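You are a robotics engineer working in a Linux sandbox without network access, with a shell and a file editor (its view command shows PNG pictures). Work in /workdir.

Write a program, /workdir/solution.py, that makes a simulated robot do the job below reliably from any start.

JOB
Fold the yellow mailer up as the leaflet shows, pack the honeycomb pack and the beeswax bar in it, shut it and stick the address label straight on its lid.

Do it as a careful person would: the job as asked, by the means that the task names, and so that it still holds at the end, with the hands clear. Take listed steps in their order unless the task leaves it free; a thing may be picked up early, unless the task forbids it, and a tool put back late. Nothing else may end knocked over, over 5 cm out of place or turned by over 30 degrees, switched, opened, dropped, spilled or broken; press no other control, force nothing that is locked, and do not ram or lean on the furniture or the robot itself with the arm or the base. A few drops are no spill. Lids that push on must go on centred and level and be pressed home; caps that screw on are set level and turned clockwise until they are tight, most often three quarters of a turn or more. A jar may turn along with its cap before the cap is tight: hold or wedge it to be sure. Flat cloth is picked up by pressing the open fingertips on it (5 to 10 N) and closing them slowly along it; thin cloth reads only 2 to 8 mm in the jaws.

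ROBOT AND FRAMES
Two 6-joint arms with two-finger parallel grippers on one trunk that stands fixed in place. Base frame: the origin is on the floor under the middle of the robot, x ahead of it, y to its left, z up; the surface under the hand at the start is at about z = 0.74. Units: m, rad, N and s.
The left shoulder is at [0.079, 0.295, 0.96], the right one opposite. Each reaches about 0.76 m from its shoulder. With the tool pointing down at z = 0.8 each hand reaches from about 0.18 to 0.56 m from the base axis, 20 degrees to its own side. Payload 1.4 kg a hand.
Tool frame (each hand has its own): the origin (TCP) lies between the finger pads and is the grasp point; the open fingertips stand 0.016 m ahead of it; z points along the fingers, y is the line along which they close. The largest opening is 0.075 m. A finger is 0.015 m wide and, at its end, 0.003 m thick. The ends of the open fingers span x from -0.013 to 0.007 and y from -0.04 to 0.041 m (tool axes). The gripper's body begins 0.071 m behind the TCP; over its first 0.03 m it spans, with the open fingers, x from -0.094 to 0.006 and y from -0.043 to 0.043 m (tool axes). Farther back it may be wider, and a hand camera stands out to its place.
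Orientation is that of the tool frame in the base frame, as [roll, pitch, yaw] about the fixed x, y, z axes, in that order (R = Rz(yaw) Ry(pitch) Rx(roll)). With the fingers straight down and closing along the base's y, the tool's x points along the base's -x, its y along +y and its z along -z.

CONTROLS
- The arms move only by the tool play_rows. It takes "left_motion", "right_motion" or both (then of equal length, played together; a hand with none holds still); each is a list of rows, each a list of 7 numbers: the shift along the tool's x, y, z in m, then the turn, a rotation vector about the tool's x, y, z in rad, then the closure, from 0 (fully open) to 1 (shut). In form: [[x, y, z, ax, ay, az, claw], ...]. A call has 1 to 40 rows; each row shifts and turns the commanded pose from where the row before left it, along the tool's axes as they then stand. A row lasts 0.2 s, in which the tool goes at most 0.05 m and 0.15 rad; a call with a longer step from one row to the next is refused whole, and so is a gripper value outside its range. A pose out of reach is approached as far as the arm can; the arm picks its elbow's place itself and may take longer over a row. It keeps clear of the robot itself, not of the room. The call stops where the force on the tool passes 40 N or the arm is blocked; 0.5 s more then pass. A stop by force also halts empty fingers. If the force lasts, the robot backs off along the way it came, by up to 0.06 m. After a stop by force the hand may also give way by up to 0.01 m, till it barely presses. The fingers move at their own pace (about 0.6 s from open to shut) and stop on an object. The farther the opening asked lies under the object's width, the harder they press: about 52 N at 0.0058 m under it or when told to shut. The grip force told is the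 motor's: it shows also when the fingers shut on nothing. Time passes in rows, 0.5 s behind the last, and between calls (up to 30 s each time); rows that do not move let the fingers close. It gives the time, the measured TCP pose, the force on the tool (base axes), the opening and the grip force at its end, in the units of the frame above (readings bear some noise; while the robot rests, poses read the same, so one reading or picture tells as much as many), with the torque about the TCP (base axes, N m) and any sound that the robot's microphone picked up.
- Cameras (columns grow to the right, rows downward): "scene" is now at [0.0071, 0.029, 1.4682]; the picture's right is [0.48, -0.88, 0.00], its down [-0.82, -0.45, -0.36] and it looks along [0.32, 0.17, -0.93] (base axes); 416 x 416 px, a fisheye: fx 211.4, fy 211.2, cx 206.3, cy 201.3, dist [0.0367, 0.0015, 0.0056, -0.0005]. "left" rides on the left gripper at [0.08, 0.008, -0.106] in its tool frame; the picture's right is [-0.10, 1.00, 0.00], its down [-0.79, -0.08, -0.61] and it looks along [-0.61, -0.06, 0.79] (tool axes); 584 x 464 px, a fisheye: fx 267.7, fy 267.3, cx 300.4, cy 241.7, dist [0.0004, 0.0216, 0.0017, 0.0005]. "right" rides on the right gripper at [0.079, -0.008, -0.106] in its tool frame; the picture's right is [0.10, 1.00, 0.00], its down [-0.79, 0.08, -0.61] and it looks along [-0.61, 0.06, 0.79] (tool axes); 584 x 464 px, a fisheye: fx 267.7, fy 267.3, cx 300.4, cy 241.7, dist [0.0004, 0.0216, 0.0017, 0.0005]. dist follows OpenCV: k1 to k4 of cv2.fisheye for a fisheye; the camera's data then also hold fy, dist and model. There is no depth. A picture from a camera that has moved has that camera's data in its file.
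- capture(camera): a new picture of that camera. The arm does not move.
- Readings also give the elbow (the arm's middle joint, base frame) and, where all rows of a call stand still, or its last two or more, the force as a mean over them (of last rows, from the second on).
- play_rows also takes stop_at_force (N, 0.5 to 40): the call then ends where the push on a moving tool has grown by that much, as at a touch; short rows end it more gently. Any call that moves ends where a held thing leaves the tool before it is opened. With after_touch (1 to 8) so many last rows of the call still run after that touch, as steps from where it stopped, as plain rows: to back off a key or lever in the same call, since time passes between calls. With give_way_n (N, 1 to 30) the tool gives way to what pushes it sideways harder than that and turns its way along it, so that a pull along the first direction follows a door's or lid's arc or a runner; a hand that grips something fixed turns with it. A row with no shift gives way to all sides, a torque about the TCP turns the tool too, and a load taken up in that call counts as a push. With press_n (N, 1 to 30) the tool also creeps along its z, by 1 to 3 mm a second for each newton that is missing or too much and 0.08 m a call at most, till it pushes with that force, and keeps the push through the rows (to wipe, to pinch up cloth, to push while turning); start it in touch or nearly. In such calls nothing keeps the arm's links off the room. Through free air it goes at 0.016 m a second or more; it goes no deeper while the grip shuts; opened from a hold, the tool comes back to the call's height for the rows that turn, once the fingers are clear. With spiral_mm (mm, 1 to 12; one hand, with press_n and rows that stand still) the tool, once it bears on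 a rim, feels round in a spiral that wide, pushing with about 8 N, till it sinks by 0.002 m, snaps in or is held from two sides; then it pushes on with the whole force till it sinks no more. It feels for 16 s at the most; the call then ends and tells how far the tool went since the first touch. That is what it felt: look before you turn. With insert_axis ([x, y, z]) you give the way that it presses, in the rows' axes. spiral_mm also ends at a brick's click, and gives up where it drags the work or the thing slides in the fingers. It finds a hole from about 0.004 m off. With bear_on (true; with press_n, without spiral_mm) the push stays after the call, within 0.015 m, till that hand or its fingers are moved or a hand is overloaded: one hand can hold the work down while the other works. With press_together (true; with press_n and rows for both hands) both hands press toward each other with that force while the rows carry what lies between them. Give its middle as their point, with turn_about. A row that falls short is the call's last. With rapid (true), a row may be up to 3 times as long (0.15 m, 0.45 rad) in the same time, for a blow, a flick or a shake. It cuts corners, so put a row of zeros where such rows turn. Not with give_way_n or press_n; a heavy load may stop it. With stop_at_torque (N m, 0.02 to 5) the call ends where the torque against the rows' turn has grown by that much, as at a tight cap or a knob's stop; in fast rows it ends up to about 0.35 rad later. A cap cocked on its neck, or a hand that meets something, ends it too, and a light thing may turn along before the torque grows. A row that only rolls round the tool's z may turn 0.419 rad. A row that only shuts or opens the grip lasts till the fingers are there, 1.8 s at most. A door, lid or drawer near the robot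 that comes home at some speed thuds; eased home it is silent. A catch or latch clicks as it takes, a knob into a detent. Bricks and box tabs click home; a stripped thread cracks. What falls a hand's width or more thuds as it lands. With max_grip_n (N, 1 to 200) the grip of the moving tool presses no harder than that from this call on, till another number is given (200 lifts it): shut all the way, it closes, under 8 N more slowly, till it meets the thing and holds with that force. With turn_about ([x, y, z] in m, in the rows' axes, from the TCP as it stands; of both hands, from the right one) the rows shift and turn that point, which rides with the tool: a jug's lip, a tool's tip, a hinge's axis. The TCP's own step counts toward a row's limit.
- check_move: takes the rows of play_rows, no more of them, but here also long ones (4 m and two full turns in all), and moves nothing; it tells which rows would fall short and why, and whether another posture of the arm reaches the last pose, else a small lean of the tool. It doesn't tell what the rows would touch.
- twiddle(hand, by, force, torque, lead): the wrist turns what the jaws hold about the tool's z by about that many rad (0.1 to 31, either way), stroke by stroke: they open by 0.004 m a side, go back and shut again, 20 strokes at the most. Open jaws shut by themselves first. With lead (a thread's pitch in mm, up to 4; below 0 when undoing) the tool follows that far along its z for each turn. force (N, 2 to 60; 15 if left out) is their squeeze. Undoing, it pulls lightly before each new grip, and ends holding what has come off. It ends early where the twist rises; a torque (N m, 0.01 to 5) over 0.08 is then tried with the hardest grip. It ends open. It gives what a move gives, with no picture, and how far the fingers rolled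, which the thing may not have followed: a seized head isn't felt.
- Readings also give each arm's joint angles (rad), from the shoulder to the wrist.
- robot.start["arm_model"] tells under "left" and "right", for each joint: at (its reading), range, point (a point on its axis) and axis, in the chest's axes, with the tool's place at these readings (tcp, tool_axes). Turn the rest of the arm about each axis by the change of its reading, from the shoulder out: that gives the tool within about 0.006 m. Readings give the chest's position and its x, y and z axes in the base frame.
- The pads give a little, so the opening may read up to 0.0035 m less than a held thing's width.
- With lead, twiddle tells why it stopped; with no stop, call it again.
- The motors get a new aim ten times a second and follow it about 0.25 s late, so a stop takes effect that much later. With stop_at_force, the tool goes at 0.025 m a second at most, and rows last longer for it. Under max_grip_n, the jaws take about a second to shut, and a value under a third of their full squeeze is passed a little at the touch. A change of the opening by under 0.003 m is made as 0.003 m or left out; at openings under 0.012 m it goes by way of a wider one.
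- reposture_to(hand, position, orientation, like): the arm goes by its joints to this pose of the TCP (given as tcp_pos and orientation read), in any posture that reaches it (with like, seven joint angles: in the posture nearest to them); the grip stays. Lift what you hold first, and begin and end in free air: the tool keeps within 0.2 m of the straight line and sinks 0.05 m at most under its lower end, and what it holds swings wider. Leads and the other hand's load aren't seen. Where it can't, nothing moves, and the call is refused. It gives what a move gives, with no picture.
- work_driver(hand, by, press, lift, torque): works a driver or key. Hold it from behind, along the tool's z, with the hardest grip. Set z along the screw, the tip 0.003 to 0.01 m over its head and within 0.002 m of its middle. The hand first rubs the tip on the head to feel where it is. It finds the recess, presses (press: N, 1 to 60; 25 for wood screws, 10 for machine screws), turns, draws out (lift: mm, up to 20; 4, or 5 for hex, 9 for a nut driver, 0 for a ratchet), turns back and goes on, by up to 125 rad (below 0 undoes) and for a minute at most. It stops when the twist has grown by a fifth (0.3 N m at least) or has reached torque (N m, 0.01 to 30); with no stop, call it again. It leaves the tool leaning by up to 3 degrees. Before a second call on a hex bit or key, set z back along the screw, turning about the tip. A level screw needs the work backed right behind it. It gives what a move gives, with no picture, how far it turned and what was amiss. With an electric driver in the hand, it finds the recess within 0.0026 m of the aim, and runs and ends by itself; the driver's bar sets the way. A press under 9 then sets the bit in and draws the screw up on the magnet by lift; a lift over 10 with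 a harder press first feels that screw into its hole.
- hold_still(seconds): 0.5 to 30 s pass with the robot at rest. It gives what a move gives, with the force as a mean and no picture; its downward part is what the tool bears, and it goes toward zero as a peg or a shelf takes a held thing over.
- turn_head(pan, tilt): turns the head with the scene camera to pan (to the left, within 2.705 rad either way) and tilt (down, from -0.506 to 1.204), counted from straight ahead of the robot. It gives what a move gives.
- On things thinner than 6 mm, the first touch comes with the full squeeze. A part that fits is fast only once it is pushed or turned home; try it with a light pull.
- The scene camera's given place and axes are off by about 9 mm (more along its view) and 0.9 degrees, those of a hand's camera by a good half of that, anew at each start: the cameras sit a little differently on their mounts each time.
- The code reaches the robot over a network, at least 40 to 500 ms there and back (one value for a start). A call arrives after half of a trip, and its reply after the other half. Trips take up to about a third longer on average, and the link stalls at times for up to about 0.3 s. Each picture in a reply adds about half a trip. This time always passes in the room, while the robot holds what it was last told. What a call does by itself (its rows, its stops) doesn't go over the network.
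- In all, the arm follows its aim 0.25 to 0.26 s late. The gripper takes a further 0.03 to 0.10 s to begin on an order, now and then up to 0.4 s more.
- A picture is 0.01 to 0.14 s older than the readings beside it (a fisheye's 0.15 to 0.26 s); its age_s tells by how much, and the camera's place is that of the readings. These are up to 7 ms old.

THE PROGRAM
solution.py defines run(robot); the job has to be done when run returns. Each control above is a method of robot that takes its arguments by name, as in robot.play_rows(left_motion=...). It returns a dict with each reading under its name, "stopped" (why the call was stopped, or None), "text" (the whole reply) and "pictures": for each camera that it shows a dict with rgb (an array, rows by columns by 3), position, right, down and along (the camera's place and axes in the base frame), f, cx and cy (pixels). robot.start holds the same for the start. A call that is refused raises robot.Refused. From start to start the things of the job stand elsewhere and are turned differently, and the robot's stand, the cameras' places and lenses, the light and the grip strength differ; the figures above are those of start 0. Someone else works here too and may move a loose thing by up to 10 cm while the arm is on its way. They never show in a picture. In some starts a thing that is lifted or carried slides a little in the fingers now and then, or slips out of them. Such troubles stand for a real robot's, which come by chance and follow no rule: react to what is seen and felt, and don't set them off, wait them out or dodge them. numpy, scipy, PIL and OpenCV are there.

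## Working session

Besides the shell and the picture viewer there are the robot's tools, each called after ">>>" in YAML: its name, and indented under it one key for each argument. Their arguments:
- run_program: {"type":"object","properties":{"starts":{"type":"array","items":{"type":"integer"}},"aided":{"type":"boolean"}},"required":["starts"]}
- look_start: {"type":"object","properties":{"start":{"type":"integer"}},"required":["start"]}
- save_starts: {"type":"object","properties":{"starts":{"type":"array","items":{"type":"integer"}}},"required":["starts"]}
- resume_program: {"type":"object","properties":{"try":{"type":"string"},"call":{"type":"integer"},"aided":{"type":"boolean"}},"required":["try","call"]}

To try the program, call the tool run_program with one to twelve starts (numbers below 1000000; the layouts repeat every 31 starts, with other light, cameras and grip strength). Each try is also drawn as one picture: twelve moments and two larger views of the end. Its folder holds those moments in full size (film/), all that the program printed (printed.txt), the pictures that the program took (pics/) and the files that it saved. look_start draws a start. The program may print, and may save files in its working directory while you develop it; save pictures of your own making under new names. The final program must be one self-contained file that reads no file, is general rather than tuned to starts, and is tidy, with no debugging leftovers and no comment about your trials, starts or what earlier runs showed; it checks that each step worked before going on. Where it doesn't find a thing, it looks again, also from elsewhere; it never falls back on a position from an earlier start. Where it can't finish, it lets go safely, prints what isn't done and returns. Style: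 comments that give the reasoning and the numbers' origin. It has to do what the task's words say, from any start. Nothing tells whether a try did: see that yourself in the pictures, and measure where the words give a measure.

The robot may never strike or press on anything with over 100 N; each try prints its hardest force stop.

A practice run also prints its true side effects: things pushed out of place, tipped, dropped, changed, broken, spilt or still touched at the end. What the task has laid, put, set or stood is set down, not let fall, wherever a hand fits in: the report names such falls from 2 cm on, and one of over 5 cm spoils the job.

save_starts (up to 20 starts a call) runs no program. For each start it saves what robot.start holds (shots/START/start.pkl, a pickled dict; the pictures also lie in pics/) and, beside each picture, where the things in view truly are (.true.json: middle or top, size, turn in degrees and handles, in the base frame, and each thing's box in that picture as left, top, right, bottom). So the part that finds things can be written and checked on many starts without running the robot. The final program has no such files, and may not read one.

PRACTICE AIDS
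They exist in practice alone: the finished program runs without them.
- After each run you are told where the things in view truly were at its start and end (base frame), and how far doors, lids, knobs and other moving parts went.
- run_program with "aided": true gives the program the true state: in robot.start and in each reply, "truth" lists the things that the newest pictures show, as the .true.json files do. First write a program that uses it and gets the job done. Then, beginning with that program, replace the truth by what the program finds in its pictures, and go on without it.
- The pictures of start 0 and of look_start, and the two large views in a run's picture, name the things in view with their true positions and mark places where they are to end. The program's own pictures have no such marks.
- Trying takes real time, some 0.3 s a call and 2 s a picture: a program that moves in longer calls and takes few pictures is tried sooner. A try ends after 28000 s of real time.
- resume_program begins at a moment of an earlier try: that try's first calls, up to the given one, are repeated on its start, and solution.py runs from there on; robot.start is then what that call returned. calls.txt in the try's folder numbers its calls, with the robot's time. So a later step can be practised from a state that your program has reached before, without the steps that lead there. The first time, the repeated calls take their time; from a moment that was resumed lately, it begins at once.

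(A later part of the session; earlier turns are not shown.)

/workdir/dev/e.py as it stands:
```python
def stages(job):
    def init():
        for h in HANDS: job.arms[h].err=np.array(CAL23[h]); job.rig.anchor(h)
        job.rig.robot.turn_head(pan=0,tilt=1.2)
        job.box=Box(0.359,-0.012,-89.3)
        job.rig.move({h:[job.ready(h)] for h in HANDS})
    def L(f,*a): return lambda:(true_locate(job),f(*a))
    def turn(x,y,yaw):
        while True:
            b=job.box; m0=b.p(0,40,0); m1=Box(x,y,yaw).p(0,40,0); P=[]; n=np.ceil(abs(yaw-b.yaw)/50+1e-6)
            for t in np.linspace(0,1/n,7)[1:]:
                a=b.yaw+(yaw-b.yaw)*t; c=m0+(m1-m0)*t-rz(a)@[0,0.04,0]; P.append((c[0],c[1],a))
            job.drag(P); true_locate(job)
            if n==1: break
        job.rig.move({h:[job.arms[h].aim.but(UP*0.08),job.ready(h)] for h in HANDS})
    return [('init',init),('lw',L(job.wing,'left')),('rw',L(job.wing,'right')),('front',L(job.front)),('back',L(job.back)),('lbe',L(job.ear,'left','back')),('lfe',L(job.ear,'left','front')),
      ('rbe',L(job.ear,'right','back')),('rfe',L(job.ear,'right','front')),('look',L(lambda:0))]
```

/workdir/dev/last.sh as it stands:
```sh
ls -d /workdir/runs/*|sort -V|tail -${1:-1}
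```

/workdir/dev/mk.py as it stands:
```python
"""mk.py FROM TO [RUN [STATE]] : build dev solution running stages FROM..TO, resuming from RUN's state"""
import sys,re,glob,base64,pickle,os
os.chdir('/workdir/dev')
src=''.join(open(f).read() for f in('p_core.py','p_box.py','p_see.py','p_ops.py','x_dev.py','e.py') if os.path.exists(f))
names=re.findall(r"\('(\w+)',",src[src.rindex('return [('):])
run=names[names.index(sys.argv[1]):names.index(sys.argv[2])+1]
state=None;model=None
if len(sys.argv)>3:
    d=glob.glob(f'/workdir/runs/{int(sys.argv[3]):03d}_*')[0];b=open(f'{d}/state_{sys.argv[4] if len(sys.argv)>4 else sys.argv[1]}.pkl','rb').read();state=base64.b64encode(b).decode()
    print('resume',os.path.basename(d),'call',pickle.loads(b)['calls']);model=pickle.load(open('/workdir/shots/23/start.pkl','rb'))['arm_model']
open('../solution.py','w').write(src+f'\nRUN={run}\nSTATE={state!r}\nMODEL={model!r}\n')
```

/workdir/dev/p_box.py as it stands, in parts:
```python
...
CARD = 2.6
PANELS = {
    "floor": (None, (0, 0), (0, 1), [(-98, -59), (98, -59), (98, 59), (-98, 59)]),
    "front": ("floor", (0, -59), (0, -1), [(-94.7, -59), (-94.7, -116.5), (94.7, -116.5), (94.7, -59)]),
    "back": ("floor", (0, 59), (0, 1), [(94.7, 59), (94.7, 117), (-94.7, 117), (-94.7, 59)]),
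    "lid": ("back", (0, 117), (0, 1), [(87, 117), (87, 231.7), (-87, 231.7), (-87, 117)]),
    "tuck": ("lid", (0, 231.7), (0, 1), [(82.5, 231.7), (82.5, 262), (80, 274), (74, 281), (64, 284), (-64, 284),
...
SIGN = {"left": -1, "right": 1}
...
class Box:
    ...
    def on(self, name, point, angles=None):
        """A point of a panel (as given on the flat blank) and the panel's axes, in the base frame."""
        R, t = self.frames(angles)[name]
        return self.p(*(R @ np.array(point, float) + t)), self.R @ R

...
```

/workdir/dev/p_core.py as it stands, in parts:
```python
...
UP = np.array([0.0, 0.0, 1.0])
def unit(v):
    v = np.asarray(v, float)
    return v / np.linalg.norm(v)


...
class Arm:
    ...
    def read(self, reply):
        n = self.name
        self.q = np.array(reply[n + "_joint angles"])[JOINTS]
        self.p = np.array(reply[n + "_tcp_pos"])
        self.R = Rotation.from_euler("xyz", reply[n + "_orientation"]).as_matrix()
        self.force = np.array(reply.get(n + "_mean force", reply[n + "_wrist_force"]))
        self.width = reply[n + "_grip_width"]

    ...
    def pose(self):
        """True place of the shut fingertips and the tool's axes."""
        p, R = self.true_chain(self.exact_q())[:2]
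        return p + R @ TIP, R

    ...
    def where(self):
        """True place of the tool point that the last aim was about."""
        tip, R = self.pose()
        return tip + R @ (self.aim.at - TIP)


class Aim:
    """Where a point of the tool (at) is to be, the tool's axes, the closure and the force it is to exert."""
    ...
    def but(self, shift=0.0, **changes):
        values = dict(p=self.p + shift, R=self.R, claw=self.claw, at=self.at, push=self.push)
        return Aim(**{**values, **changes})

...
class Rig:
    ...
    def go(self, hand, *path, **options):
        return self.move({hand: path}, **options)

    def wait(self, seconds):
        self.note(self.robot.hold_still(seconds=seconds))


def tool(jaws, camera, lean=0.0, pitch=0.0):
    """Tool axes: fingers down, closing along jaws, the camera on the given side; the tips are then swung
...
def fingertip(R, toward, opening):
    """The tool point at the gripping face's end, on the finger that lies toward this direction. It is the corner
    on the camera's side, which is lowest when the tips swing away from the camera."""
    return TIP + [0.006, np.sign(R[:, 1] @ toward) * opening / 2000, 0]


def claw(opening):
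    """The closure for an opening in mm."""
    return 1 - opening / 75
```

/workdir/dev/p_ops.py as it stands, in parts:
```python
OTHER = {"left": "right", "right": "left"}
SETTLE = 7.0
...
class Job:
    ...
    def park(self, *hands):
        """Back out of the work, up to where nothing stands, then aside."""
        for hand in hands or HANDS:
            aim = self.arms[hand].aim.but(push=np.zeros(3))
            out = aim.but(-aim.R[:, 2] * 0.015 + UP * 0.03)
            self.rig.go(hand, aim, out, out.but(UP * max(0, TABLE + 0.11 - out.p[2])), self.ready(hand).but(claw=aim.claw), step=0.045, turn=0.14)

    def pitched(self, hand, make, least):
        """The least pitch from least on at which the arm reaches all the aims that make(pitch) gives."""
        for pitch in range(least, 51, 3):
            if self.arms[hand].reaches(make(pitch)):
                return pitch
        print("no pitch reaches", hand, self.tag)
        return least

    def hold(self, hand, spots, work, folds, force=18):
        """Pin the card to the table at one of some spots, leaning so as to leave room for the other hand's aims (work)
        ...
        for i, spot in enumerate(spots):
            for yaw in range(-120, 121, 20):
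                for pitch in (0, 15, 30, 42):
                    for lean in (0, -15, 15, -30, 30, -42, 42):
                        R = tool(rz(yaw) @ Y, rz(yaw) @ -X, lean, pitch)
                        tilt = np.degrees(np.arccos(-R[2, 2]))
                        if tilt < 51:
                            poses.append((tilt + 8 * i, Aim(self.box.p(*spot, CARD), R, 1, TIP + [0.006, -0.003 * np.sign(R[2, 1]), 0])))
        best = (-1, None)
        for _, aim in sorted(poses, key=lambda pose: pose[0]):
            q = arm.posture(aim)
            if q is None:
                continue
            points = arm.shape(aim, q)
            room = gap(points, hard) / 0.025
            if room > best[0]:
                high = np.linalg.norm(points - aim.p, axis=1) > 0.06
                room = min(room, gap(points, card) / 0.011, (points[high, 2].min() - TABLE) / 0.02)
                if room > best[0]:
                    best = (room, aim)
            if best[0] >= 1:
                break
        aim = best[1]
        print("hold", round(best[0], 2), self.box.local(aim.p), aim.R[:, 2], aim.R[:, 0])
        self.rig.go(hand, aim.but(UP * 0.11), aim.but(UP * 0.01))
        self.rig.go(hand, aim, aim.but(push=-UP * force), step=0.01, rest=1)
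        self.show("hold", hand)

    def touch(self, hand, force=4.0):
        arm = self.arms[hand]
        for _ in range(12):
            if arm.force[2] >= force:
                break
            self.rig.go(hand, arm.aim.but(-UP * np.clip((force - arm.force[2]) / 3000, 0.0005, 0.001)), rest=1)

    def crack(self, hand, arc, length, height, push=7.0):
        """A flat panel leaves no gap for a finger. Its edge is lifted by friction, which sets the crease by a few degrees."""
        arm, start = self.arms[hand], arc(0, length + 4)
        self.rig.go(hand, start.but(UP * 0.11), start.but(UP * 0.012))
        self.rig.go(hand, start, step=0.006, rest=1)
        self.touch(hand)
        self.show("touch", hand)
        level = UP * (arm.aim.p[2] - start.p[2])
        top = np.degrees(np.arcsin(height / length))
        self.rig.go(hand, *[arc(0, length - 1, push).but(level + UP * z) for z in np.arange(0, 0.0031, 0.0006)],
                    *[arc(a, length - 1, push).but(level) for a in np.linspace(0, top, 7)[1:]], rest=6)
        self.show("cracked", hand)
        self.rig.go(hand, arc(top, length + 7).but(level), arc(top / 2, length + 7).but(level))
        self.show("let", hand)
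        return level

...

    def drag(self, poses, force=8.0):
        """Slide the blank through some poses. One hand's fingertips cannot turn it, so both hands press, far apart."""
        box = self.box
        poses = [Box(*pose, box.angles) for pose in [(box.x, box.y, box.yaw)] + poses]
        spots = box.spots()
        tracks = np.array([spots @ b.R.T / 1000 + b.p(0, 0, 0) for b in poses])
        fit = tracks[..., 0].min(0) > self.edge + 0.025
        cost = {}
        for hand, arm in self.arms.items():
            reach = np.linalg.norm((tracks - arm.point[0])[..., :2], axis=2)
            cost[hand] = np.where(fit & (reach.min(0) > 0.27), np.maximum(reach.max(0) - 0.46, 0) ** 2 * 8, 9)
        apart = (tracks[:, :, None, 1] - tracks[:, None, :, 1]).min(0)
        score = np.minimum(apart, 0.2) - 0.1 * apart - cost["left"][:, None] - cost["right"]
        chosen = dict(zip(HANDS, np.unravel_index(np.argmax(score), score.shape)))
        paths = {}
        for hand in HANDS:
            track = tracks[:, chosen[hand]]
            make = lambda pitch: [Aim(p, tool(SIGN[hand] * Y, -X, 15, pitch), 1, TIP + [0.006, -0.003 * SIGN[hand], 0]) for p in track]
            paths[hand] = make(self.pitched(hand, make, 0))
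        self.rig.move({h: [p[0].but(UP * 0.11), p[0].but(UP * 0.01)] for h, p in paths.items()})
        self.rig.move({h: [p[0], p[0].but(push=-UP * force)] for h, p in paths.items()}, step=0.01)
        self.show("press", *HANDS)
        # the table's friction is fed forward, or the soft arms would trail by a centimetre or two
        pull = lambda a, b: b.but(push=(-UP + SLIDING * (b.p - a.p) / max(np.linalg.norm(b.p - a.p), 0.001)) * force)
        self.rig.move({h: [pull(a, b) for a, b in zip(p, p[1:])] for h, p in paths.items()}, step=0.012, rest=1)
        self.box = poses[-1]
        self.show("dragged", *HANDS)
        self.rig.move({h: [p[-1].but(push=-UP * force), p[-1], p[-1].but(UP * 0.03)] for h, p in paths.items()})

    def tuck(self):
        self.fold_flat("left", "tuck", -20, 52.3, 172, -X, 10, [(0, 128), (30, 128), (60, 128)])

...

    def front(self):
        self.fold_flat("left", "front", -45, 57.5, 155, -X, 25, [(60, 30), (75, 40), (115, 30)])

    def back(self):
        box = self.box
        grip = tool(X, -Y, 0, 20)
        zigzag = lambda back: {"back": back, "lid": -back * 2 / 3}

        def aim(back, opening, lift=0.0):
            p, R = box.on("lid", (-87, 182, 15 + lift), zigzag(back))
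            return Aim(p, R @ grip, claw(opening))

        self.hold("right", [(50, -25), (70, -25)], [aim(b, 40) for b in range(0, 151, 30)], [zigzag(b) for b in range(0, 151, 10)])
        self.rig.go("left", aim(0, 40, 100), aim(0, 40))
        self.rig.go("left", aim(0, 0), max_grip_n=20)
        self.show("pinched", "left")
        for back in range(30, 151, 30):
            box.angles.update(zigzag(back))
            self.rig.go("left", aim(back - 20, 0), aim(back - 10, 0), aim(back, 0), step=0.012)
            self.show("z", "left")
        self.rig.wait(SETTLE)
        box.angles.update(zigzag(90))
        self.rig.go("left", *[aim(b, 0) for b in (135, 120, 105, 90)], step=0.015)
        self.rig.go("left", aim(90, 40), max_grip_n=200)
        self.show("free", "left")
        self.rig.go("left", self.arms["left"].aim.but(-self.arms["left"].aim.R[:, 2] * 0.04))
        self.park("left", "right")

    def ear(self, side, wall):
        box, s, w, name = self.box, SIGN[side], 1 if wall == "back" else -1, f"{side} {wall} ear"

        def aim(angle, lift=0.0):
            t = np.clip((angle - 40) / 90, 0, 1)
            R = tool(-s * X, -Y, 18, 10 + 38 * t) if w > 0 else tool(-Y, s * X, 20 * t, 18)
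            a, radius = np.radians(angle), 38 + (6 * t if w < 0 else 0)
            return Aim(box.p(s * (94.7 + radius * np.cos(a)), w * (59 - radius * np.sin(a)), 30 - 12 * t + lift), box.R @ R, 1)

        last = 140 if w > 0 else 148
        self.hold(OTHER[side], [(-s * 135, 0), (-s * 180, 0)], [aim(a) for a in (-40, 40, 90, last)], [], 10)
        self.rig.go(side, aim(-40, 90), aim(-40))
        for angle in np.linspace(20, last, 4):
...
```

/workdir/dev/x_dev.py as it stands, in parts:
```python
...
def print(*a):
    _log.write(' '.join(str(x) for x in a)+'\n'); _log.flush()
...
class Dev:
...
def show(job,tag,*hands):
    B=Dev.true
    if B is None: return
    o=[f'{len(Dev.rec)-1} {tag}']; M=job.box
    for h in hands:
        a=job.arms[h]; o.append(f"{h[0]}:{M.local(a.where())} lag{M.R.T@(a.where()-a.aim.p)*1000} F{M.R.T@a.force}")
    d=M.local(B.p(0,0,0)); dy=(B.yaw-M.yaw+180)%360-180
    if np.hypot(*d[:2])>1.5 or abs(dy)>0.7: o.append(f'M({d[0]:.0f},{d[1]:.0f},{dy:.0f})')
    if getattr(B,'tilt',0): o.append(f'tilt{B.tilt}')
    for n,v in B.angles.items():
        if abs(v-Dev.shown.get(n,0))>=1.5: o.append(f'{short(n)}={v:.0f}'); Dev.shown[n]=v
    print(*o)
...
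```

```bash
cd /workdir; cut -c1-200 $(dev/last.sh)/log.txt | head -60
```

```text
== init 0.0 0 0
== lw 5.2 4 4
3 located
hold 1.3 [ 40.  165.    2.6] [ 0.1  0.2 -1. ] [-0.9  0.3  0. ]
5 hold r:[ 43.6 162.9  -0.9] lag[ 3.6 -2.1 -3.5] F[ 0.   1.5 20.7]
10 touch l:[-140.5  182.2    1.8] lag[-1.   0.2  3.5] F[-1.2 -2.3  5.7]
11 cracked l:[-127.5  182.1   17.8] lag[ 0.3  0.1 -6.1] F[-5.4  2.9 -2.4] Lw=17
12 let l:[-140.4  182.1   16.1] lag[0.2 0.1 2.3] F[0.5 1.2 0.8] Lw=2
14 raised l:[-128.4  180.6   16.5] lag[-11.1  -1.4  -5.5] F[-4.6  7.5 -1.3] Lw=16
15 folded l:[-53.8 182.7  10.1] lag[-2.8  0.7  2.4] F[-3.6 -4.8  2.8] Lw=169
17 free l:[-96.5 181.   36.7] lag[-0.3 -1.  -2.1] F[ 3.4  7.1 -1.1] Lw=101
== rw 49.6 22 55
20 located
hold 1.07 [-55.  135.    2.6] [ 0.3 -0.6 -0.7] [ 0.4  0.8 -0.4]
22 hold l:[-61.  126.6  -5.7] lag[-6.  -8.4 -8.3] F[-2.4 -1.1 22.6]
25 touch r:[140.5 182.8   2. ] lag[1.  0.8 2.5] F[ 1.6 -3.5  4.7]
26 cracked r:[126.8 182.6  20.9] lag[-0.9  0.6 -4.3] F[ 7.1 -0.1 -1.9] Rw=21
27 let r:[140.2 182.2  17.4] lag[-0.4  0.2  2.3] F[-1.3  2.9  0.8] Rw=5
29 raised r:[127.2 181.   17.8] lag[ 9.9 -1.  -5.4] F[ 6.3  1.6 -1.8] Rw=20
30 folded r:[ 54.1 182.3   9.7] lag[3.1 0.3 2. ] F[ 4.  -6.8  3. ] Rw=169
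32 free r:[ 97.  180.   37.2] lag[ 0.8 -2.  -1.5] F[-2.9  6.8 -0.8] Rw=101
== front 98.9 38 104
35 located
hold 1.48 [115.   30.    2.6] [ 0.  0. -1.] [-0.9  0.3  0. ]
37 hold r:[115.6  29.9   1.3] lag[ 0.6 -0.1 -1.3] F[ 1.4 -1.7 20. ]
41 touch l:[ -45.8 -120.5   -0.4] lag[-0.8 -0.   1.1] F[-2.  -1.6  4.5]
42 cracked l:[ -52.3 -102.9   21.5] lag[-7.3  7.  -2.7] F[-0.5 -4.  -3.6] M(-2,10,-4) tilt7 front=3 Rfe=6 Rbe=7 Ro=7
43 let l:[ -45.3 -120.5   14. ] lag[-0.3  1.5  0.5] F[-1.4  0.   2.5] M(-3,10,-4) front=1 Rfe=1 Rbe=1 Ro=0
45 raised l:[-45.7 -89.3  28.3] lag[-0.7  7.2  0.8] F[ 0.8 -1.2 -2.1] M(-3,10,-4)
46 folded l:[-45.6 -19.3  21.6] lag[-0.6 -1.  -0.1] F[-2.1 -2.   1. ] M(-3,10,-4)
48 free l:[-45.9 -78.5  43.9] lag[-0.9 -0.5 -1. ] F[ 2.6  2.  -0.7] M(-3,10,-4)
== back 143.4 55 152
51 located M(-3,10,-4)
hold 1.22 [ 50.  -25.    2.6] [ 0.3  0.5 -0.8] [-0.  -0.9 -0.5]
53 hold r:[ 55.7 -30.7  -1. ] lag[ 5.7 -5.7 -3.6] F[ 1.  -0.8 18.6]
55 pinched l:[-85.6 182.3  16.7] lag[1.4 0.3 0.4] F[-1.1 -2.4  0.2] Lw=90
56 z l:[-85.6 171.9  51.5] lag[ 1.4  1.3 -4.8] F[ 3.4  9.1 -5.9] back=16
57 z l:[-88.3 146.5  84.4] lag[-1.3  2.5 -3.4] F[ 1.5  7.1 -5.8] M(-1,-2,1) back=34
58 z l:[-90.8 113.  105.2] lag[-3.8  5.2  0.4] F[ 1.6  7.  -2.6] M(-2,-4,3) back=51
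59 z l:[-89.7  81.7 116.1] lag[-2.7 11.5 11.3] F[-0.7  7.2 -1.7] M(-2,-5,3) back=66
60 z l:[-88.5  54.3 117.7] lag[-1.5 15.3 27.9] F[-2.1  4.6  9. ] M(-2,-5,3) back=76 lid=6
63 free l:[-90.2 108.3 106.2] lag[-3.2  0.5  1.5] F[-1.7 -1.9  0.2] M(-2,-4,2) back=37 lid=0
```

```bash
cd /workdir/dev
python3 - <<'E'
s=open('p_ops.py').read()
a=s.index("    def crack(self"); b=s.index("    def drag(self")
s=s[:a]+'''    def swing(self, hand, hinge, out, camera, least, marks):
        """Aims for the outer finger of the half open hand along an arc about a crease that lies on the table."""
        hinge, out, camera = self.box.p(*hinge, CARD / 2), self.box.R @ out, self.box.R @ camera

        def arc(angle, radius, push=0.0, lean=10, tilt=None):
            R = tool(-out, camera, lean, pitch if tilt is None else tilt)
            c, s = np.cos(np.radians(angle)), np.sin(np.radians(angle))
            along, normal = out * c + UP * s, out * s - UP * c
            return Aim(hinge + (along * radius + normal * CARD / 2) / 1000, R, claw(30), fingertip(R, out, 30), -along * push)

        pitch = self.pitched(hand, lambda t: [arc(*mark, tilt=t) for mark in marks], least)
        return arc

    def crack(self, hand, arc, length, top, push=7.0):
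        """A flat panel leaves no gap for a finger. Its edge is lifted by friction, which sets the crease by a few degrees."""
        arm, start = self.arms[hand], arc(0, length + 4)
        self.rig.go(hand, start.but(UP * 0.11), start.but(UP * 0.012))
        self.rig.go(hand, start, step=0.006, rest=1)
        self.touch(hand)
        self.show("touch", hand)
        level = UP * (arm.aim.p[2] - start.p[2])
        self.rig.go(hand, *[arc(0, length - 1, push).but(level + UP * z) for z in np.arange(0, 0.0031, 0.0006)],
                    *[arc(a, length - 1, push).but(level + UP * 0.003) for a in np.linspace(0, top, 9)[1:]])
        self.show("cracked", hand)
        self.rig.go(hand, arc(top, length + 7).but(level), arc(top / 2, length + 9).but(level))
        self.show("let", hand)
        return level

    def fold_flat(self, hand, name, hinge, length, angle, camera, pitch, spots):
        box, arm, near = self.box, self.arms[hand], length - 12
        marks = [(0, length + 7, 0, 20), (45, near, 0, 20), (90, near), (130, near), (angle, near)]
        arc = self.swing(hand, hinge, np.array([*PANELS[name][2], 0]), camera, pitch, marks)
        self.hold(OTHER[hand], spots, [arc(*mark) for mark in marks], [{name: a} for a in np.linspace(0, angle, 16)])
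        level = self.crack(hand, arc, length, 42) + UP * 0.003
        self.rig.go(hand, arc(0, length + 5, 0, 20).but(level), step=0.008, rest=1)
        self.rig.go(hand, *[arc(a, length - 4 - a / 4, 3, 20).but(level) for a in range(0, 37, 6)], step=0.01)
        self.show("raised", hand)
        box.angles[name] = angle
        self.rig.go(hand, arc(48, near - 1, 1, 20), *[arc(a, near, 0, np.clip(20 - (a - 60) / 5, 10, 20)) for a in np.linspace(60, angle, 9)], step=0.012)
        self.show("folded", hand)
        self.rig.wait(SETTLE)
        box.angles[name] = 0.6 * angle
        self.rig.go(hand, *[arc(a, near + 2) for a in np.linspace(angle - 10, 0.6 * angle - 25, 5)], step=0.02)
        self.show("free", hand)
        self.rig.go(hand, arm.aim.but(UP * 0.04))
        self.park(hand)

'''+s[b:]
a=s.index("    def tuck(self")
s=s[:a]+'''    def front(self):
        self.fold_flat("left", "front", (-45, -59), 57.5, 150, -X, 25, [(55, 25), (70, 30)])

    def back_ear(self, side):
        s = SIGN[side]
        self.fold_flat(side, side + " back ear", (s * 94.7, 82), 53.8, 157, -Y, 10, [(-s * 55, 25), (-s * 70, 30)])

    def front_ear(self, side):
        box, s, name = self.box, SIGN[side], side + " front ear"

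        def aim(angle, lift=0.0):
            t = np.clip((angle - 40) / 90, 0, 1)
            R = tool(-Y, s * X, 20 * t, 18)
            a, radius = np.radians(angle), 38 + 6 * t
            return Aim(box.p(s * (94.7 + radius * np.cos(a)), -59 + radius * np.sin(a), 30 - 12 * t + lift), box.R @ R, 1)

        last = 148
        self.hold(OTHER[side], [(-s * 55, 25), (-s * 70, 30)], [aim(a) for a in (-40, 40, 90, last)], [])
        self.rig.go(side, aim(-40, 90), aim(-40))
        for angle in np.linspace(20, last, 4):
            self.rig.go(side, *[aim(a) for a in (angle - 30, angle - 15, angle)], step=0.01)
            box.angles[name] = angle + 15
            self.show("ear", side)
        self.rig.wait(SETTLE)
        box.angles[name] = 93
        self.rig.go(side, *[aim(a) for a in range(120, 39, -20)], step=0.015)
        self.show("free", side)
        self.rig.go(side, aim(40, 40))
        self.park(side)

    def crack_side(self, side):
        s, marks = SIGN[side], [(0, 65), (55, 65)]
        arc = self.swing(side, (s * 159.5, 4), s * X, -Y, 10, marks)
        self.hold(OTHER[side], [(-s * 55, 25), (-s * 70, 30)], [arc(*mark) for mark in marks], [])
        self.crack(side, arc, 58.5, 55)
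        self.park(side)

    def raise_back(self):
        box = self.box

        def aim(back, opening, lift=0.0, least=None):
            p = box.on("left back ear", (-129.7, 94, 0), {"back": back, "left back ear": 90})[0]
            least = pitch if least is None else least
            return Aim(p + UP * lift / 1000, box.R @ tool(X, -Y, 0, least + (45 - least) * back / 90), claw(opening))

        pitch = self.pitched("left", lambda t: [aim(0, 30, least=t)], 0)
        self.hold("right", [(45, -10), (55, -15)], [aim(b, 30) for b in (0, 45, 90)], [{"back": b} for b in range(0, 91, 15)])
        self.rig.go("left", aim(0, 30, 70), aim(0, 30))
        self.rig.go("left", aim(0, 0), max_grip_n=7)
        self.show("pinched", "left")
        for back in (30, 60, 90):
            box.angles["back"] = back
            self.rig.go("left", *[aim(back - b, 0) for b in (22, 15, 7, 0)], step=0.012)
            self.show("up", "left")
        self.rig.go("left", aim(90, 0).but(push=-UP * 8), max_grip_n=200, rest=2)
        self.show("held", "left")
        self.park("right")

    def roll(self, side):
        box, s = self.box, SIGN[side]

        def aim(x, z, lean, opening):
            R = box.R @ tool(-s * X, -Y, lean, 30)
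            return Aim(box.p(s * x, -14, z), R, claw(opening), fingertip(R, box.R @ (-s * X), opening))

        path = [(227, 5, 25, 0), (213, 7, 25, 0), (203, 22, 25, 0), (180, 28, 28, 0), (160, 50, 35, 0), (130, 76, 40, 10), (100, 86, 40, 35),
                (78, 78, 40, 50), (64, 62, 40, 52), (60, 48, 30, 46), (60, 34, 15, 41), (64, 24, 0, 36), (77, 24, 0, 23), (85, 24, 0, 15), (94.5, 24, 0, 0)]
        if side == "left":
            self.hold("right", [(45, -10), (55, -15)], [aim(*at) for at in path[::2]], [])
        self.rig.go(side, aim(227, 110, 25, 0), aim(227, 20, 25, 0))
        for at in path:
            self.rig.go(side, aim(*at), step=0.008)
            box.angles.update(Dev.true.angles if Dev.true else {})
            self.show(str(at[:2]), side)
        self.rig.wait(3)
        self.rig.go(side, aim(82, 24, 0, 25), rest=2)
        self.show("open", side)
        self.rig.go(side, aim(82, 90, 0, 25))
        self.park(side)

    def let_go(self, hand):
        self.rig.go(hand, self.arms[hand].aim.but(claw=claw(25), push=np.zeros(3)), rest=2)
        self.show("let go", hand)
        self.rig.go(hand, self.arms[hand].aim.but(UP * 0.04 - X * 0.02))
        self.park(hand)
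'''
s=s.replace('''        best = (-1, None)
        for _, aim in sorted(poses, key=lambda pose: pose[0]):''','''        best, pressing = (-1, None), arm.aim.push[2] < 0
        for _, aim in [(0, arm.aim)] * int(pressing) + sorted(poses, key=lambda pose: pose[0]):''')
s=s.replace('''        aim = best[1]
        print(''','''        aim = best[1]
        if aim is arm.aim:
            return
        if pressing:
            self.park(hand)
        print(''')
open('p_ops.py','w').write(s)
e=open('e.py').read()
e=e[:e.index("    return [('init'")]+'''    return [('init',init),('front',L(job.front)),('lfe',L(job.front_ear,'left')),('lbe',L(job.back_ear,'left')),('lc',L(job.crack_side,'left')),
      ('swap',L(job.park,'right')),('rfe',L(job.front_ear,'right')),('rbe',L(job.back_ear,'right')),('rc',L(job.crack_side,'right')),('swap2',L(job.park,'left')),
      ('raise',L(job.raise_back)),('rr',L(job.roll,'right')),('go',L(job.let_go,'left')),('lr',L(job.roll,'left')),('look',L(job.park,'right'))]
'''
open('e.py','w').write(e)
E
python3 mk.py init look; time python3 dry.py 23; grep hold /tmp/dry/log.txt
```

```text
init : 
front : l.plat 11@34, l.front 0@46
lfe : l.left front ear 0@66
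lbe : l.left back ear 0@121
lc : 
swap : 
rfe : r.right front ear 0@175, hh 23@185
rbe : r.right back ear 0@230
rc : 
swap2 : 
raise : r.front 6@271, l.left back ear 0@280, l.lid 0@285, l.tuck 0@285, l.left wing 0@285, hh 22@294
rr : l.lid 6@301, l.left back ear 0@301, l.left wing 6@301, r.right front ear 0@330, r.right back ear 5@330
go : l.lid 6@339, l.left back ear 8@339, l.left wing 6@339
lr : r.front 6@356, l.left front ear 0@389, hh 16@386, l.left back ear 5@389
look : r.front 6@398
time 282 calls 116
hold 1.41 [70.  30.   2.6] [ 0.   0.3 -1. ] [-1.  0.  0.]
hold 1.05 [-55.   25.    2.6] [ 0.4 -0.4 -0.8] [-0.9  0.2 -0.5]
hold 0.84 [ 45.  -10.    2.6] [ 0.3  0.5 -0.8] [-0.  -0.9 -0.5]
hold 0.84 [ 45.  -10.    2.6] [ 0.3  0.5 -0.8] [-0.  -0.9 -0.5]
real	0m25.930s
user	0m23.578s
sys	0m0.320s
```

```bash
cd /workdir/dev; python3 view.py /tmp/dry "((20,25),(90,10))" 282 285 288 294 330 386
```

```text
(no output)
```

View /workdir/v.png

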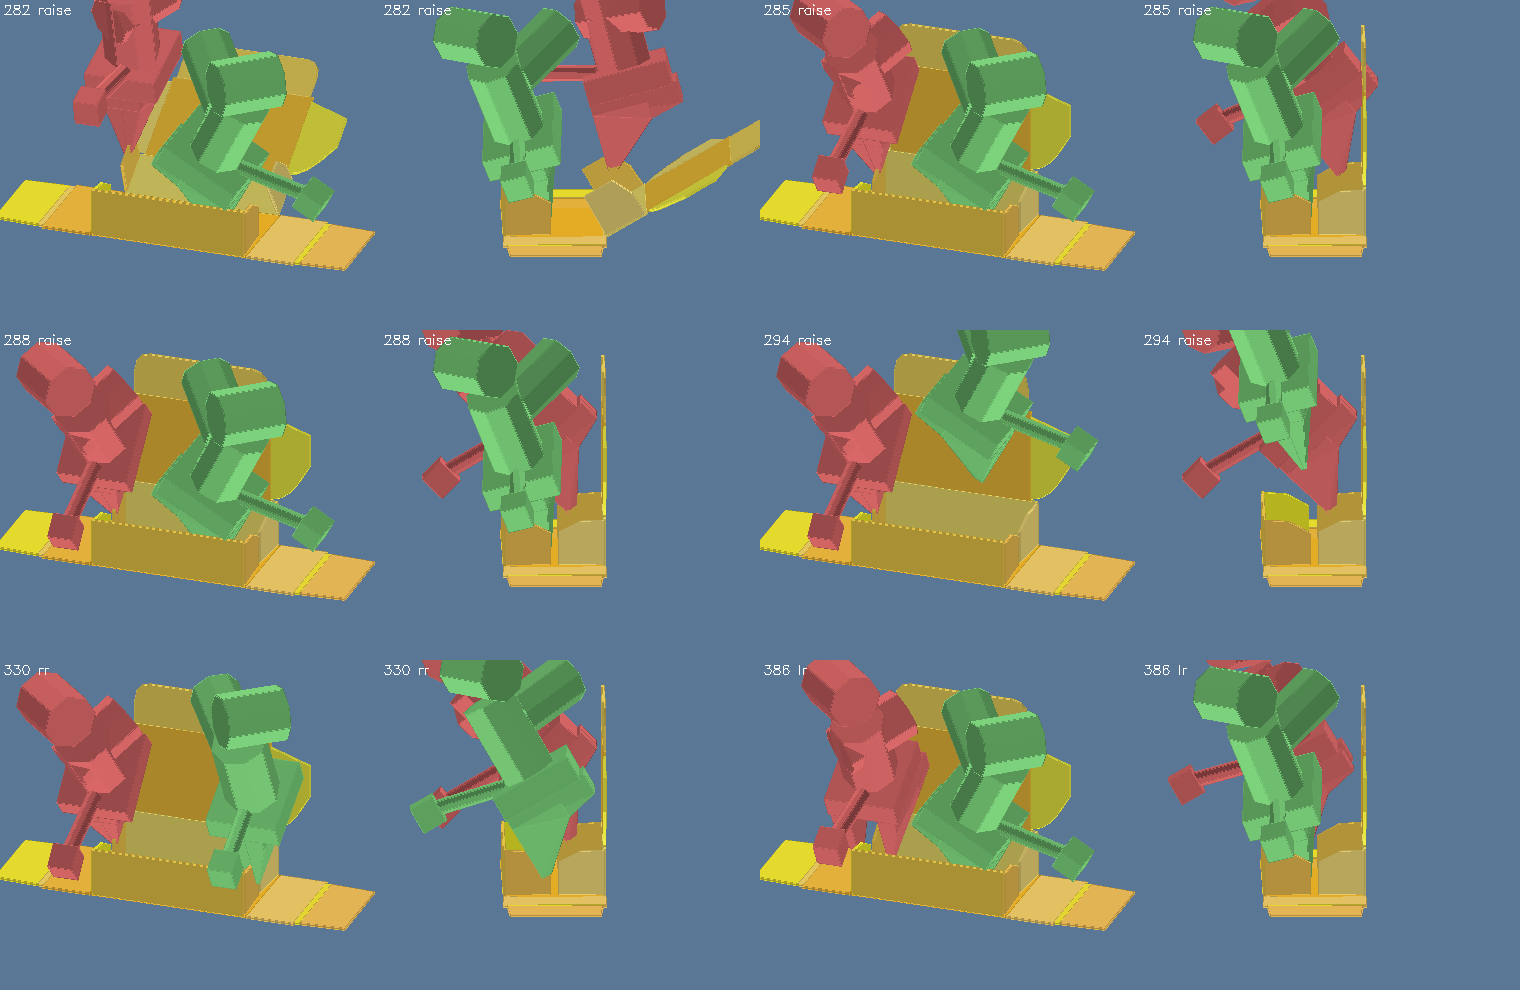

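```bash
cd /workdir/dev; python3 mk.py init rr
```

```text
(no output)
```

>>> run_program:
  starts: [23]
  aided: true

```text
start 23: the program ran to its end; ended at 260 s after 119 calls; force stops 1, the hardest at 40 N; side effects: hp mailer left back ear is still touched; picture: runs/023_start23/film.png
truly, at the start (base frame, m): yellow mailer middle [0.359, -0.012, 0.741], turned -89.0 degrees; honeycomb pack middle [0.346, 0.441, 0.753], turned -119.0 degrees; yellow mailer inside top [0.363, -0.011, 0.743], turned -89.0 degrees; beeswax bar middle [0.333, 0.31, 0.75], turned 158.0 degrees; address label middle [0.385, -0.329, 0.815], turned -125.0 degrees; yellow mailer right outer wall middle [0.36, -0.139, 0.741], turned to -0.0 degrees (shut 90.0, open 0.0); yellow mailer right front ear middle [0.274, -0.133, 0.741], turned to -0.0 degrees (shut 90.0, open 0.0); yellow mailer right wall top middle [0.361, -0.171, 0.741], turned to 0.0 degrees (shut 90.0, open 0.0); yellow mailer front wall middle [0.271, -0.012, 0.741], turned to 0.0 degrees (shut 90.0, open 0.0); yellow mailer right inner wall middle [0.361, -0.203, 0.741], turned to 0.0 degrees (shut 90.0, open 0.0); yellow mailer right back ear middle [0.447, -0.132, 0.741], turned to 0.0 degrees (shut 90.0, open 0.0); yellow mailer back wall middle [0.447, -0.011, 0.741], turned to -0.0 degrees (shut 90.0, open 0.0); yellow mailer left inner wall middle [0.357, 0.18, 0.741], turned to 0.0 degrees (shut 90.0, open 0.0); yellow mailer left front ear middle [0.271, 0.109, 0.741], turned to -0.0 degrees (shut 90.0, open 0.0); yellow mailer left outer wall middle [0.358, 0.116, 0.741], turned to -0.0 degrees (shut 90.0, open 0.0); yellow mailer right lid wing middle [0.536, -0.118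, 0.741], turned to 0.0 degrees (shut 90.0, open 0.0)
truly, at the end (base frame, m): yellow mailer middle [0.348, 0.016, 0.741], turned -92.0 degrees; honeycomb pack middle [0.346, 0.441, 0.753], turned -119.0 degrees; yellow mailer inside top [0.352, 0.016, 0.743], turned -92.0 degrees; beeswax bar middle [0.333, 0.31, 0.75], turned 158.0 degrees; address label middle [0.385, -0.329, 0.815], turned -125.0 degrees; yellow mailer left back ear middle [0.41, 0.107, 0.779], turned to 96.1 degrees (shut 90.0, open 0.0); yellow mailer left outer wall middle [0.351, 0.144, 0.742], turned to 0.2 degrees (shut 90.0, open 0.0); yellow mailer left lid wing middle [0.492, 0.121, 0.825], turned to 0.0 degrees (shut 90.0, open 0.0); yellow mailer back wall middle [0.427, 0.014, 0.762], turned to 45.5 degrees (shut 90.0, open 0.0); yellow mailer left wall top middle [0.352, 0.176, 0.742], turned to 6.4 degrees (shut 90.0, open 0.0); yellow mailer left inner wall middle [0.353, 0.208, 0.746], turned to 0.0 degrees (shut 90.0, open 0.0); yellow mailer lid middle [0.488, 0.013, 0.824], turned to -0.0 degrees (shut 90.0, open 0.0); yellow mailer left front ear middle [0.265, 0.14, 0.742], turned to 0.3 degrees (shut 90.0, open 0.0); yellow mailer right back ear middle [0.414, -0.059, 0.772], turned to 145.3 degrees (shut 90.0, open 0.0); yellow mailer front wall middle [0.26, 0.019, 0.742], turned to 0.7 degrees (shut 90.0, open 0.0); label feeder middle [0.421, -0.353, 0.777], turned -125.0 degrees
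truly, parts that move: yellow mailer right outer wall turns from 90 (shut) to 0 (open) degrees: -0 at the start, -0.1 to 114.6 on the way, 68.5 at the end; yellow mailer right front ear turns from 90 (shut) to 0 (open) degrees: -0 at the start, -0 to 0.5 on the way, 0.5 at the end; yellow mailer right wall top turns from 90 (shut) to 0 (open) degrees: 0 at the start, 0 to 161.5 on the way, 158.8 at the end; yellow mailer front wall turns from 90 (shut) to 0 (open) degrees: 0 at the start, 0 to 1.2 on the way, 0.7 at the end; yellow mailer right inner wall turns from 90 (shut) to 0 (open) degrees: 0 at the start, -10.3 to 16.6 on the way, 3.1 at the end; yellow mailer right back ear turns from 90 (shut) to 0 (open) degrees: 0 at the start, 0 to 168.6 on the way, 145.3 at the end; yellow mailer back wall turns from 90 (shut) to 0 (open) degrees: -0 at the start, -0 to 46.1 on the way, 45.5 at the end; yellow mailer left inner wall turns from 90 (shut) to 0 (open) degrees: 0 at the start, -0.1 to 15 on the way, 0 at the end
```

```bash
cd /workdir; cut -c1-200 $(dev/last.sh)/log.txt | grep -v located | head -100
```

```text
== init 0.0 0 0
== front 5.1 4 3
hold 1.41 [70.  30.   2.6] [ 0.   0.3 -1. ] [-1.  0.  0.]
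5 hold r:[73.7 30.1  0. ] lag[ 3.7  0.1 -2.6] F[ 0.3  2.5 20.3]
10 touch l:[ -46.4 -121.8   -0.6] lag[-1.4 -1.3  1.8] F[-4.9 -3.1 10.7]
11 cracked l:[-46.2 -83.5  40.6] lag[-1.2 18.3  1.9] F[ 1.2 -0.4 -2.4] M(-1,3,-2)
12 let l:[ -45.7 -121.9   22.7] lag[-0.7 -0.4  1.3] F[0.8 0.2 0.7] M(-1,3,-2)
14 raised l:[-46.2 -89.5  28.1] lag[-1.2  6.3  1.1] F[ 1.4 -0.9 -3.7] M(-2,4,-2)
15 folded l:[-47.2 -22.3  24.7] lag[-2.2 -2.1 -0.4] F[-0.8 -2.5  2.1] M(-2,4,-2)
17 free l:[-45.  -82.2  43.1] lag[ 0.  -2.  -0.7] F[ 2.5  2.7 -1.4] M(-2,4,-2)
== lfe 46.5 21 45
21 ear l:[-131.1  -46.1   29.8] lag[-0.7 -0.1 -0.2] F[-1.6 -3.5  1.2]
22 ear l:[-113.6  -23.8   26.7] lag[-0.8  0.1 -0.2] F[-1.2 -3.5  0.9]
23 ear l:[-84.9 -17.   21. ] lag[-1.4  1.1 -0.3] F[-2.8 -4.3  1.2]
24 ear l:[-59.7 -36.1  16.7] lag[-2.4 -0.4 -1.3] F[ 1.6  3.6 -1.7]
26 free l:[-124.1  -35.7   28.8] lag[-0.3 -1.2 -1.2] F[ 0.9  2.3 -1.9]
== lbe 72.7 31 73
31 touch l:[-153.5   82.     0.9] lag[-1.  -0.   1.4] F[-0.4  1.6  5.9]
32 cracked l:[-133.9   82.6   34.7] lag[ 0.9  0.6 -3.4] F[-5.6  0.3  0.7] Lbe=36
33 let l:[-155.    81.7   22.8] lag[-1.2 -0.3  0.7] F[ 0.3 -0.6  2.2] Lbe=13
35 raised l:[-127.5   81.5   23.9] lag[ 1.  -0.5 -2.8] F[-2.4 -1.2 -0.9] Lbe=42
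36 folded l:[-58.5  81.1  19.9] lag[-1.7 -0.9  1.1] F[-2.7 -3.5  1.5] Lbe=154
38 free l:[-112.8   81.    40.6] lag[-1.4 -1.  -1.2] F[ 2.9  5.3 -2.3] Lbe=92
== lc 103.8 44 109
42 touch l:[-223.2    3.4    0.8] lag[-1.2 -0.6  0.8] F[-0.9 -0.6  4.2]
43 cracked l:[-198.8    3.4   46.3] lag[-5.2 -0.6 -4.3] F[-5.3  0.  -0.4] Lo=3 Lt=25 Li=15
44 let l:[-220.4    3.9   31.7] lag[-0.5 -0.1  0.4] F[0.6 0.1 1.2] Lo=0 Lt=6 Li=-0
== swap 115.2 50 124
== rfe 119.4 52 129
hold 1.04 [-55.   25.    2.6] [ 0.2 -0.5 -0.8] [-0.7  0.5 -0.5]
48 hold l:[-60.7  19.4  -1.8] lag[-5.7 -5.6 -4.4] F[-0.9 -0.4 21.4]
50 ear r:[131.4 -45.   30.1] lag[1.  1.  0.1] F[ 1.3 -2.3  0.7]
51 ear r:[113.4 -23.4  26.7] lag[ 0.6  0.5 -0.3] F[ 1.4 -3.7  0.6]
52 ear r:[ 84.1 -16.5  21.4] lag[0.6 1.7 0.1] F[ 1.9 -3.3  0.9]
53 ear r:[ 58.8 -35.2  16.9] lag[ 1.4  0.4 -1.1] F[-0.6  3.6 -0.8]
55 free r:[124.1 -35.4  29.3] lag[ 0.3 -0.8 -0.7] F[-1.   1.9 -2.5]
== rbe 151.9 64 164
61 touch r:[152.4  82.5   1.4] lag[-0.1  0.5  2.4] F[0.9 3.1 4.1]
62 cracked r:[134.3  82.7  35.5] lag[-0.5  0.7 -2.1] F[ 6.1 -2.4  3. ] Rbe=38
63 let r:[153.5  81.5  23.2] lag[-0.3 -0.5  1.6] F[0.5 0.7 2.2] Rbe=14
65 raised r:[125.8  81.9  24.2] lag[-2.7 -0.1 -2. ] F[ 2.3 -0.8 -1.1] Rbe=46
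66 folded r:[57.5 80.6 19.4] lag[ 0.8 -1.4  0.6] F[ 2.4 -2.9  1.9] Rbe=156
68 free r:[111.7  80.   41.3] lag[ 0.2 -2.  -0.5] F[-2.   5.4 -2.2] Rbe=93
== rc 183.5 78 197
73 touch r:[223.2   3.4   1.1] lag[ 1.2 -0.6  1.6] F[0.8 0.  6.2]
74 cracked r:[197.2   3.3  47.7] lag[ 3.7 -0.7 -2.4] F[ 3.5 -1.   0.2] Rt=32 Ri=17
75 let r:[220.5   3.6  32.1] lag[ 0.5 -0.4  1.3] F[ 0.4 -2.8  1.3] Rt=11 Ri=2
== swap2 195.9 85 212
== raise 200.2 87 217
hold 1.33 [ 55.  -15.    2.6] [ 0.1  0.3 -0.9] [ 0.5 -0.8 -0.2]
79 hold r:[ 60.4 -21.2  -0.6] lag[ 5.4 -6.2 -3.2] F[-0.5  0.7 18.7]
81 pinched l:[-94.2  93.5  36.6] lag[ 0.5 -0.5  0.3] F[-0.  -0.1  0.9] Lbe=90
82 up l:[-95.7  77.6  45.7] lag[-1.   5.8 -3.5] F[ 2.2  6.8 -6.1] M(-2,-3,2) back=14
83 up l:[-100.2   54.1   49.5] lag[-5.5  7.9  0.4] F[ 0.9  7.  -5.2] M(-4,-8,5) back=30
84 up l:[-98.8  40.6  49.5] lag[-4.1 16.6 13.2] F[-3.   4.   4.9] M(-4,-8,5) back=45
85 held l:[-101.    38.7   47.3] lag[-6.3 14.7 11. ] F[-4.   2.3 12.6] M(-4,-8,5)
== rr 226.8 97 248
88 (227, 5) r:[226.9 -15.4   4.5] lag[-0.1 -1.4 -0.5] F[ 1.3 -2.2  1.8]
89 (213, 7) r:[219.3 -15.9   3.2] lag[ 6.3 -1.9 -3.8] F[ 4.2  1.  -1. ]
90 (203, 22) r:[213.8 -14.7  16.6] lag[10.8 -0.7 -5.4] F[ 5.9 -0.9 -2.2] Rt=17 Ri=6
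91 (180, 28) r:[200.9 -17.7  17.2] lag[ 20.9  -3.7 -10.8] F[12.  -1.2  0.5] M(-11,-1,-1) Lbe=93
92 (160, 50) r:[168.3 -15.7  43.3] lag[ 8.3 -1.7 -6.7] F[ 3.2 -0.1 -0.9] M(-16,-2,-2) Ro=5 Rt=41 Ri=14
93 (130, 76) r:[134.5 -16.2  70.3] lag[ 4.5 -2.2 -5.7] F[ 1.8 -1.4 -2.9] M(-16,-3,-2) Lbe=95 Ro=28 Rt=52
94 (100, 86) r:[101.  -15.5  83.8] lag[ 1.  -1.5 -2.2] F[ 3.4 -2.1  2.9] M(-17,-4,-3) Ro=54 Ri=13
95 (78, 78) r:[ 75.  -14.7  80.8] lag[-3.  -0.7  2.8] F[ 1.8 -2.9  4.4] M(-17,-4,-3) Ro=69 Rt=60
96 (64, 62) r:[ 56.5 -12.5  71.8] lag[-7.5  1.5  9.8] F[ 1.1 -2.4  5.1] M(-17,-4,-3) Rbe=108 Ro=83 Rt=67
97 (60, 48) r:[ 43.7 -10.6  64.2] lag[-16.3   3.4  16.2] F[ 0.5 -3.2  6.6] M(-17,-4,-3) Rbe=126 Ro=96 Rt=66
98 (60, 34) r:[43.1 -9.4 44.8] lag[-16.9   4.6  10.8] F[-0.6 -2.3  5. ] M(-17,-4,-3) Rbe=151 Ro=107 Rt=93 Ri=11
99 (64, 24) r:[40.9 -8.4 32.3] lag[-23.1   5.6   8.3] F[-0.6 -2.3  7.5] M(-17,-4,-3) Rbe=167 Ro=115 Rt=107 Ri=9
100 (77, 24) r:[53.3 -7.7 33.7] lag[-23.7   6.3   9.7] F[-1.1 -8.4 17.7] M(-16,-4,-3) Ro=107 Rt=130 Ri=-3
stopped: stopped in row 1 (right hand): the force on the tool passed its limit at 40 N (the readings are from after the stop); the commanded pose is now the measured one []
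102 (85, 24) r:[65.5  0.8 41. ] lag[0. 0. 0.] F[ 0.9 -0.2  3.6] M(-23,-1,-2) Rbe=164 Ro=96 Rt=148 Ri=-7
103 (94.5, 24) r:[75.8 -4.  35.4] lag[-18.7  10.   11.4] F[-0.2 -9.9 25.4] M(-24,-1,-2) Rbe=158 Ro=85 Rt=162 Ri=-10
105 open r:[73.9 -8.  28.3] lag[-8.1  6.   4.3] F[-0.5 -1.3  6.4] M(-23,-3,-3) Rbe=146 Ro=69 Rt=159 Ri=3
```

```bash
cd /workdir/dev
python3 - <<'E'
s=open('p_ops.py').read()
a=s.index("    def touch(self"); b=s.index("    def swing(self")
s=s[:a]+s[b:]
a=s.index("    def crack(self"); b=s.index("    def fold_flat(self")
s=s[:a]+'''    def crack(self, hand, arc, length, top, push=7.0):
        """A flat panel leaves no gap for a finger. Its edge is lifted by friction, which sets the crease by a few degrees."""
        arm, start = self.arms[hand], arc(0, length + 5)
        self.rig.go(hand, start.but(UP * 0.11), start.but(UP * 0.012))
        for _ in range(3):
            self.rig.go(hand, start.but(UP * 0.003), start.but(-UP * 0.002), step=0.005, rest=1)
            self.show("touch", hand)
            level = UP * (arm.where()[2] - start.p[2])
            self.rig.go(hand, *[arc(0, length - 1, push).but(level + UP * z) for z in np.arange(-0.0018, 0.004, 0.0006)],
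                        *[arc(a, length - 1, push).but(level + UP * 0.003) for a in np.linspace(3, top, 9)])
            self.show("cracked", hand)
            slipped = (arm.where() - arm.aim.p) @ unit(arm.aim.push) > 0.01
            self.rig.go(hand, arc(top, length + 7).but(level), arc(top / 2, length + 9).but(level))
            self.show("let", hand)
            if not slipped:
                break
        return level

'''+s[b:]
s=s.replace("level = self.crack(hand, arc, length, 42) + UP * 0.003","level = self.crack(hand, arc, length, 42) + UP * 0.002")
s=s.replace('''        s, marks = SIGN[side], [(0, 65), (55, 65)]
        arc = self.swing(side, (s * 159.5, 4), s * X, -Y, 10, marks)''','''        s, marks = SIGN[side], [(0, 70), (55, 70)]
        arc = self.swing(side, (s * 157, 4), s * X, -Y, 10, marks)''')
s=s.replace("self.crack(side, arc, 58.5, 55)","self.crack(side, arc, 61, 60)")
s=s.replace("max_grip_n=7)","max_grip_n=2, rest=5)")
s=s.replace('''        path = [(227, 5, 25, 0), (213, 7, 25, 0), (203, 22, 25, 0), (180, 28, 28, 0), (160, 50, 35, 0), (130, 76, 40, 10), (100, 86, 40, 35),''','''        path = [(227, 6, 35, 0), (213, 7, 35, 0), (206, 22, 35, 0), (194, 35, 35, 0), (178, 47, 35, 0), (150, 68, 38, 0), (120, 82, 40, 15), (98, 84, 40, 35),''')
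s=s.replace("aim(227, 110, 25, 0), aim(227, 20, 25, 0)","aim(227, 110, 35, 0), aim(227, 20, 35, 0)")
open('p_ops.py','w').write(s)
x=open('x_dev.py').read()
x=x.replace('''F{M.R.T@a.force}")''','''F{M.R.T@a.force}"+(f" w{a.width*1000:.1f} g{job.rig.reply[h+'_finger_force']:.0f}" if job.rig.reply[h+'_finger_force']>1 else ''))''')
open('x_dev.py','w').write(x)
E
python3 mk.py init raise; python3 dry.py 23 | tail -3
```

```text
swap2 : 
raise : r.front 6@288, l.left back ear 0@297, l.lid 0@304, l.tuck 0@304, l.left wing 0@304, hh 22@313
time 212 calls 72
```

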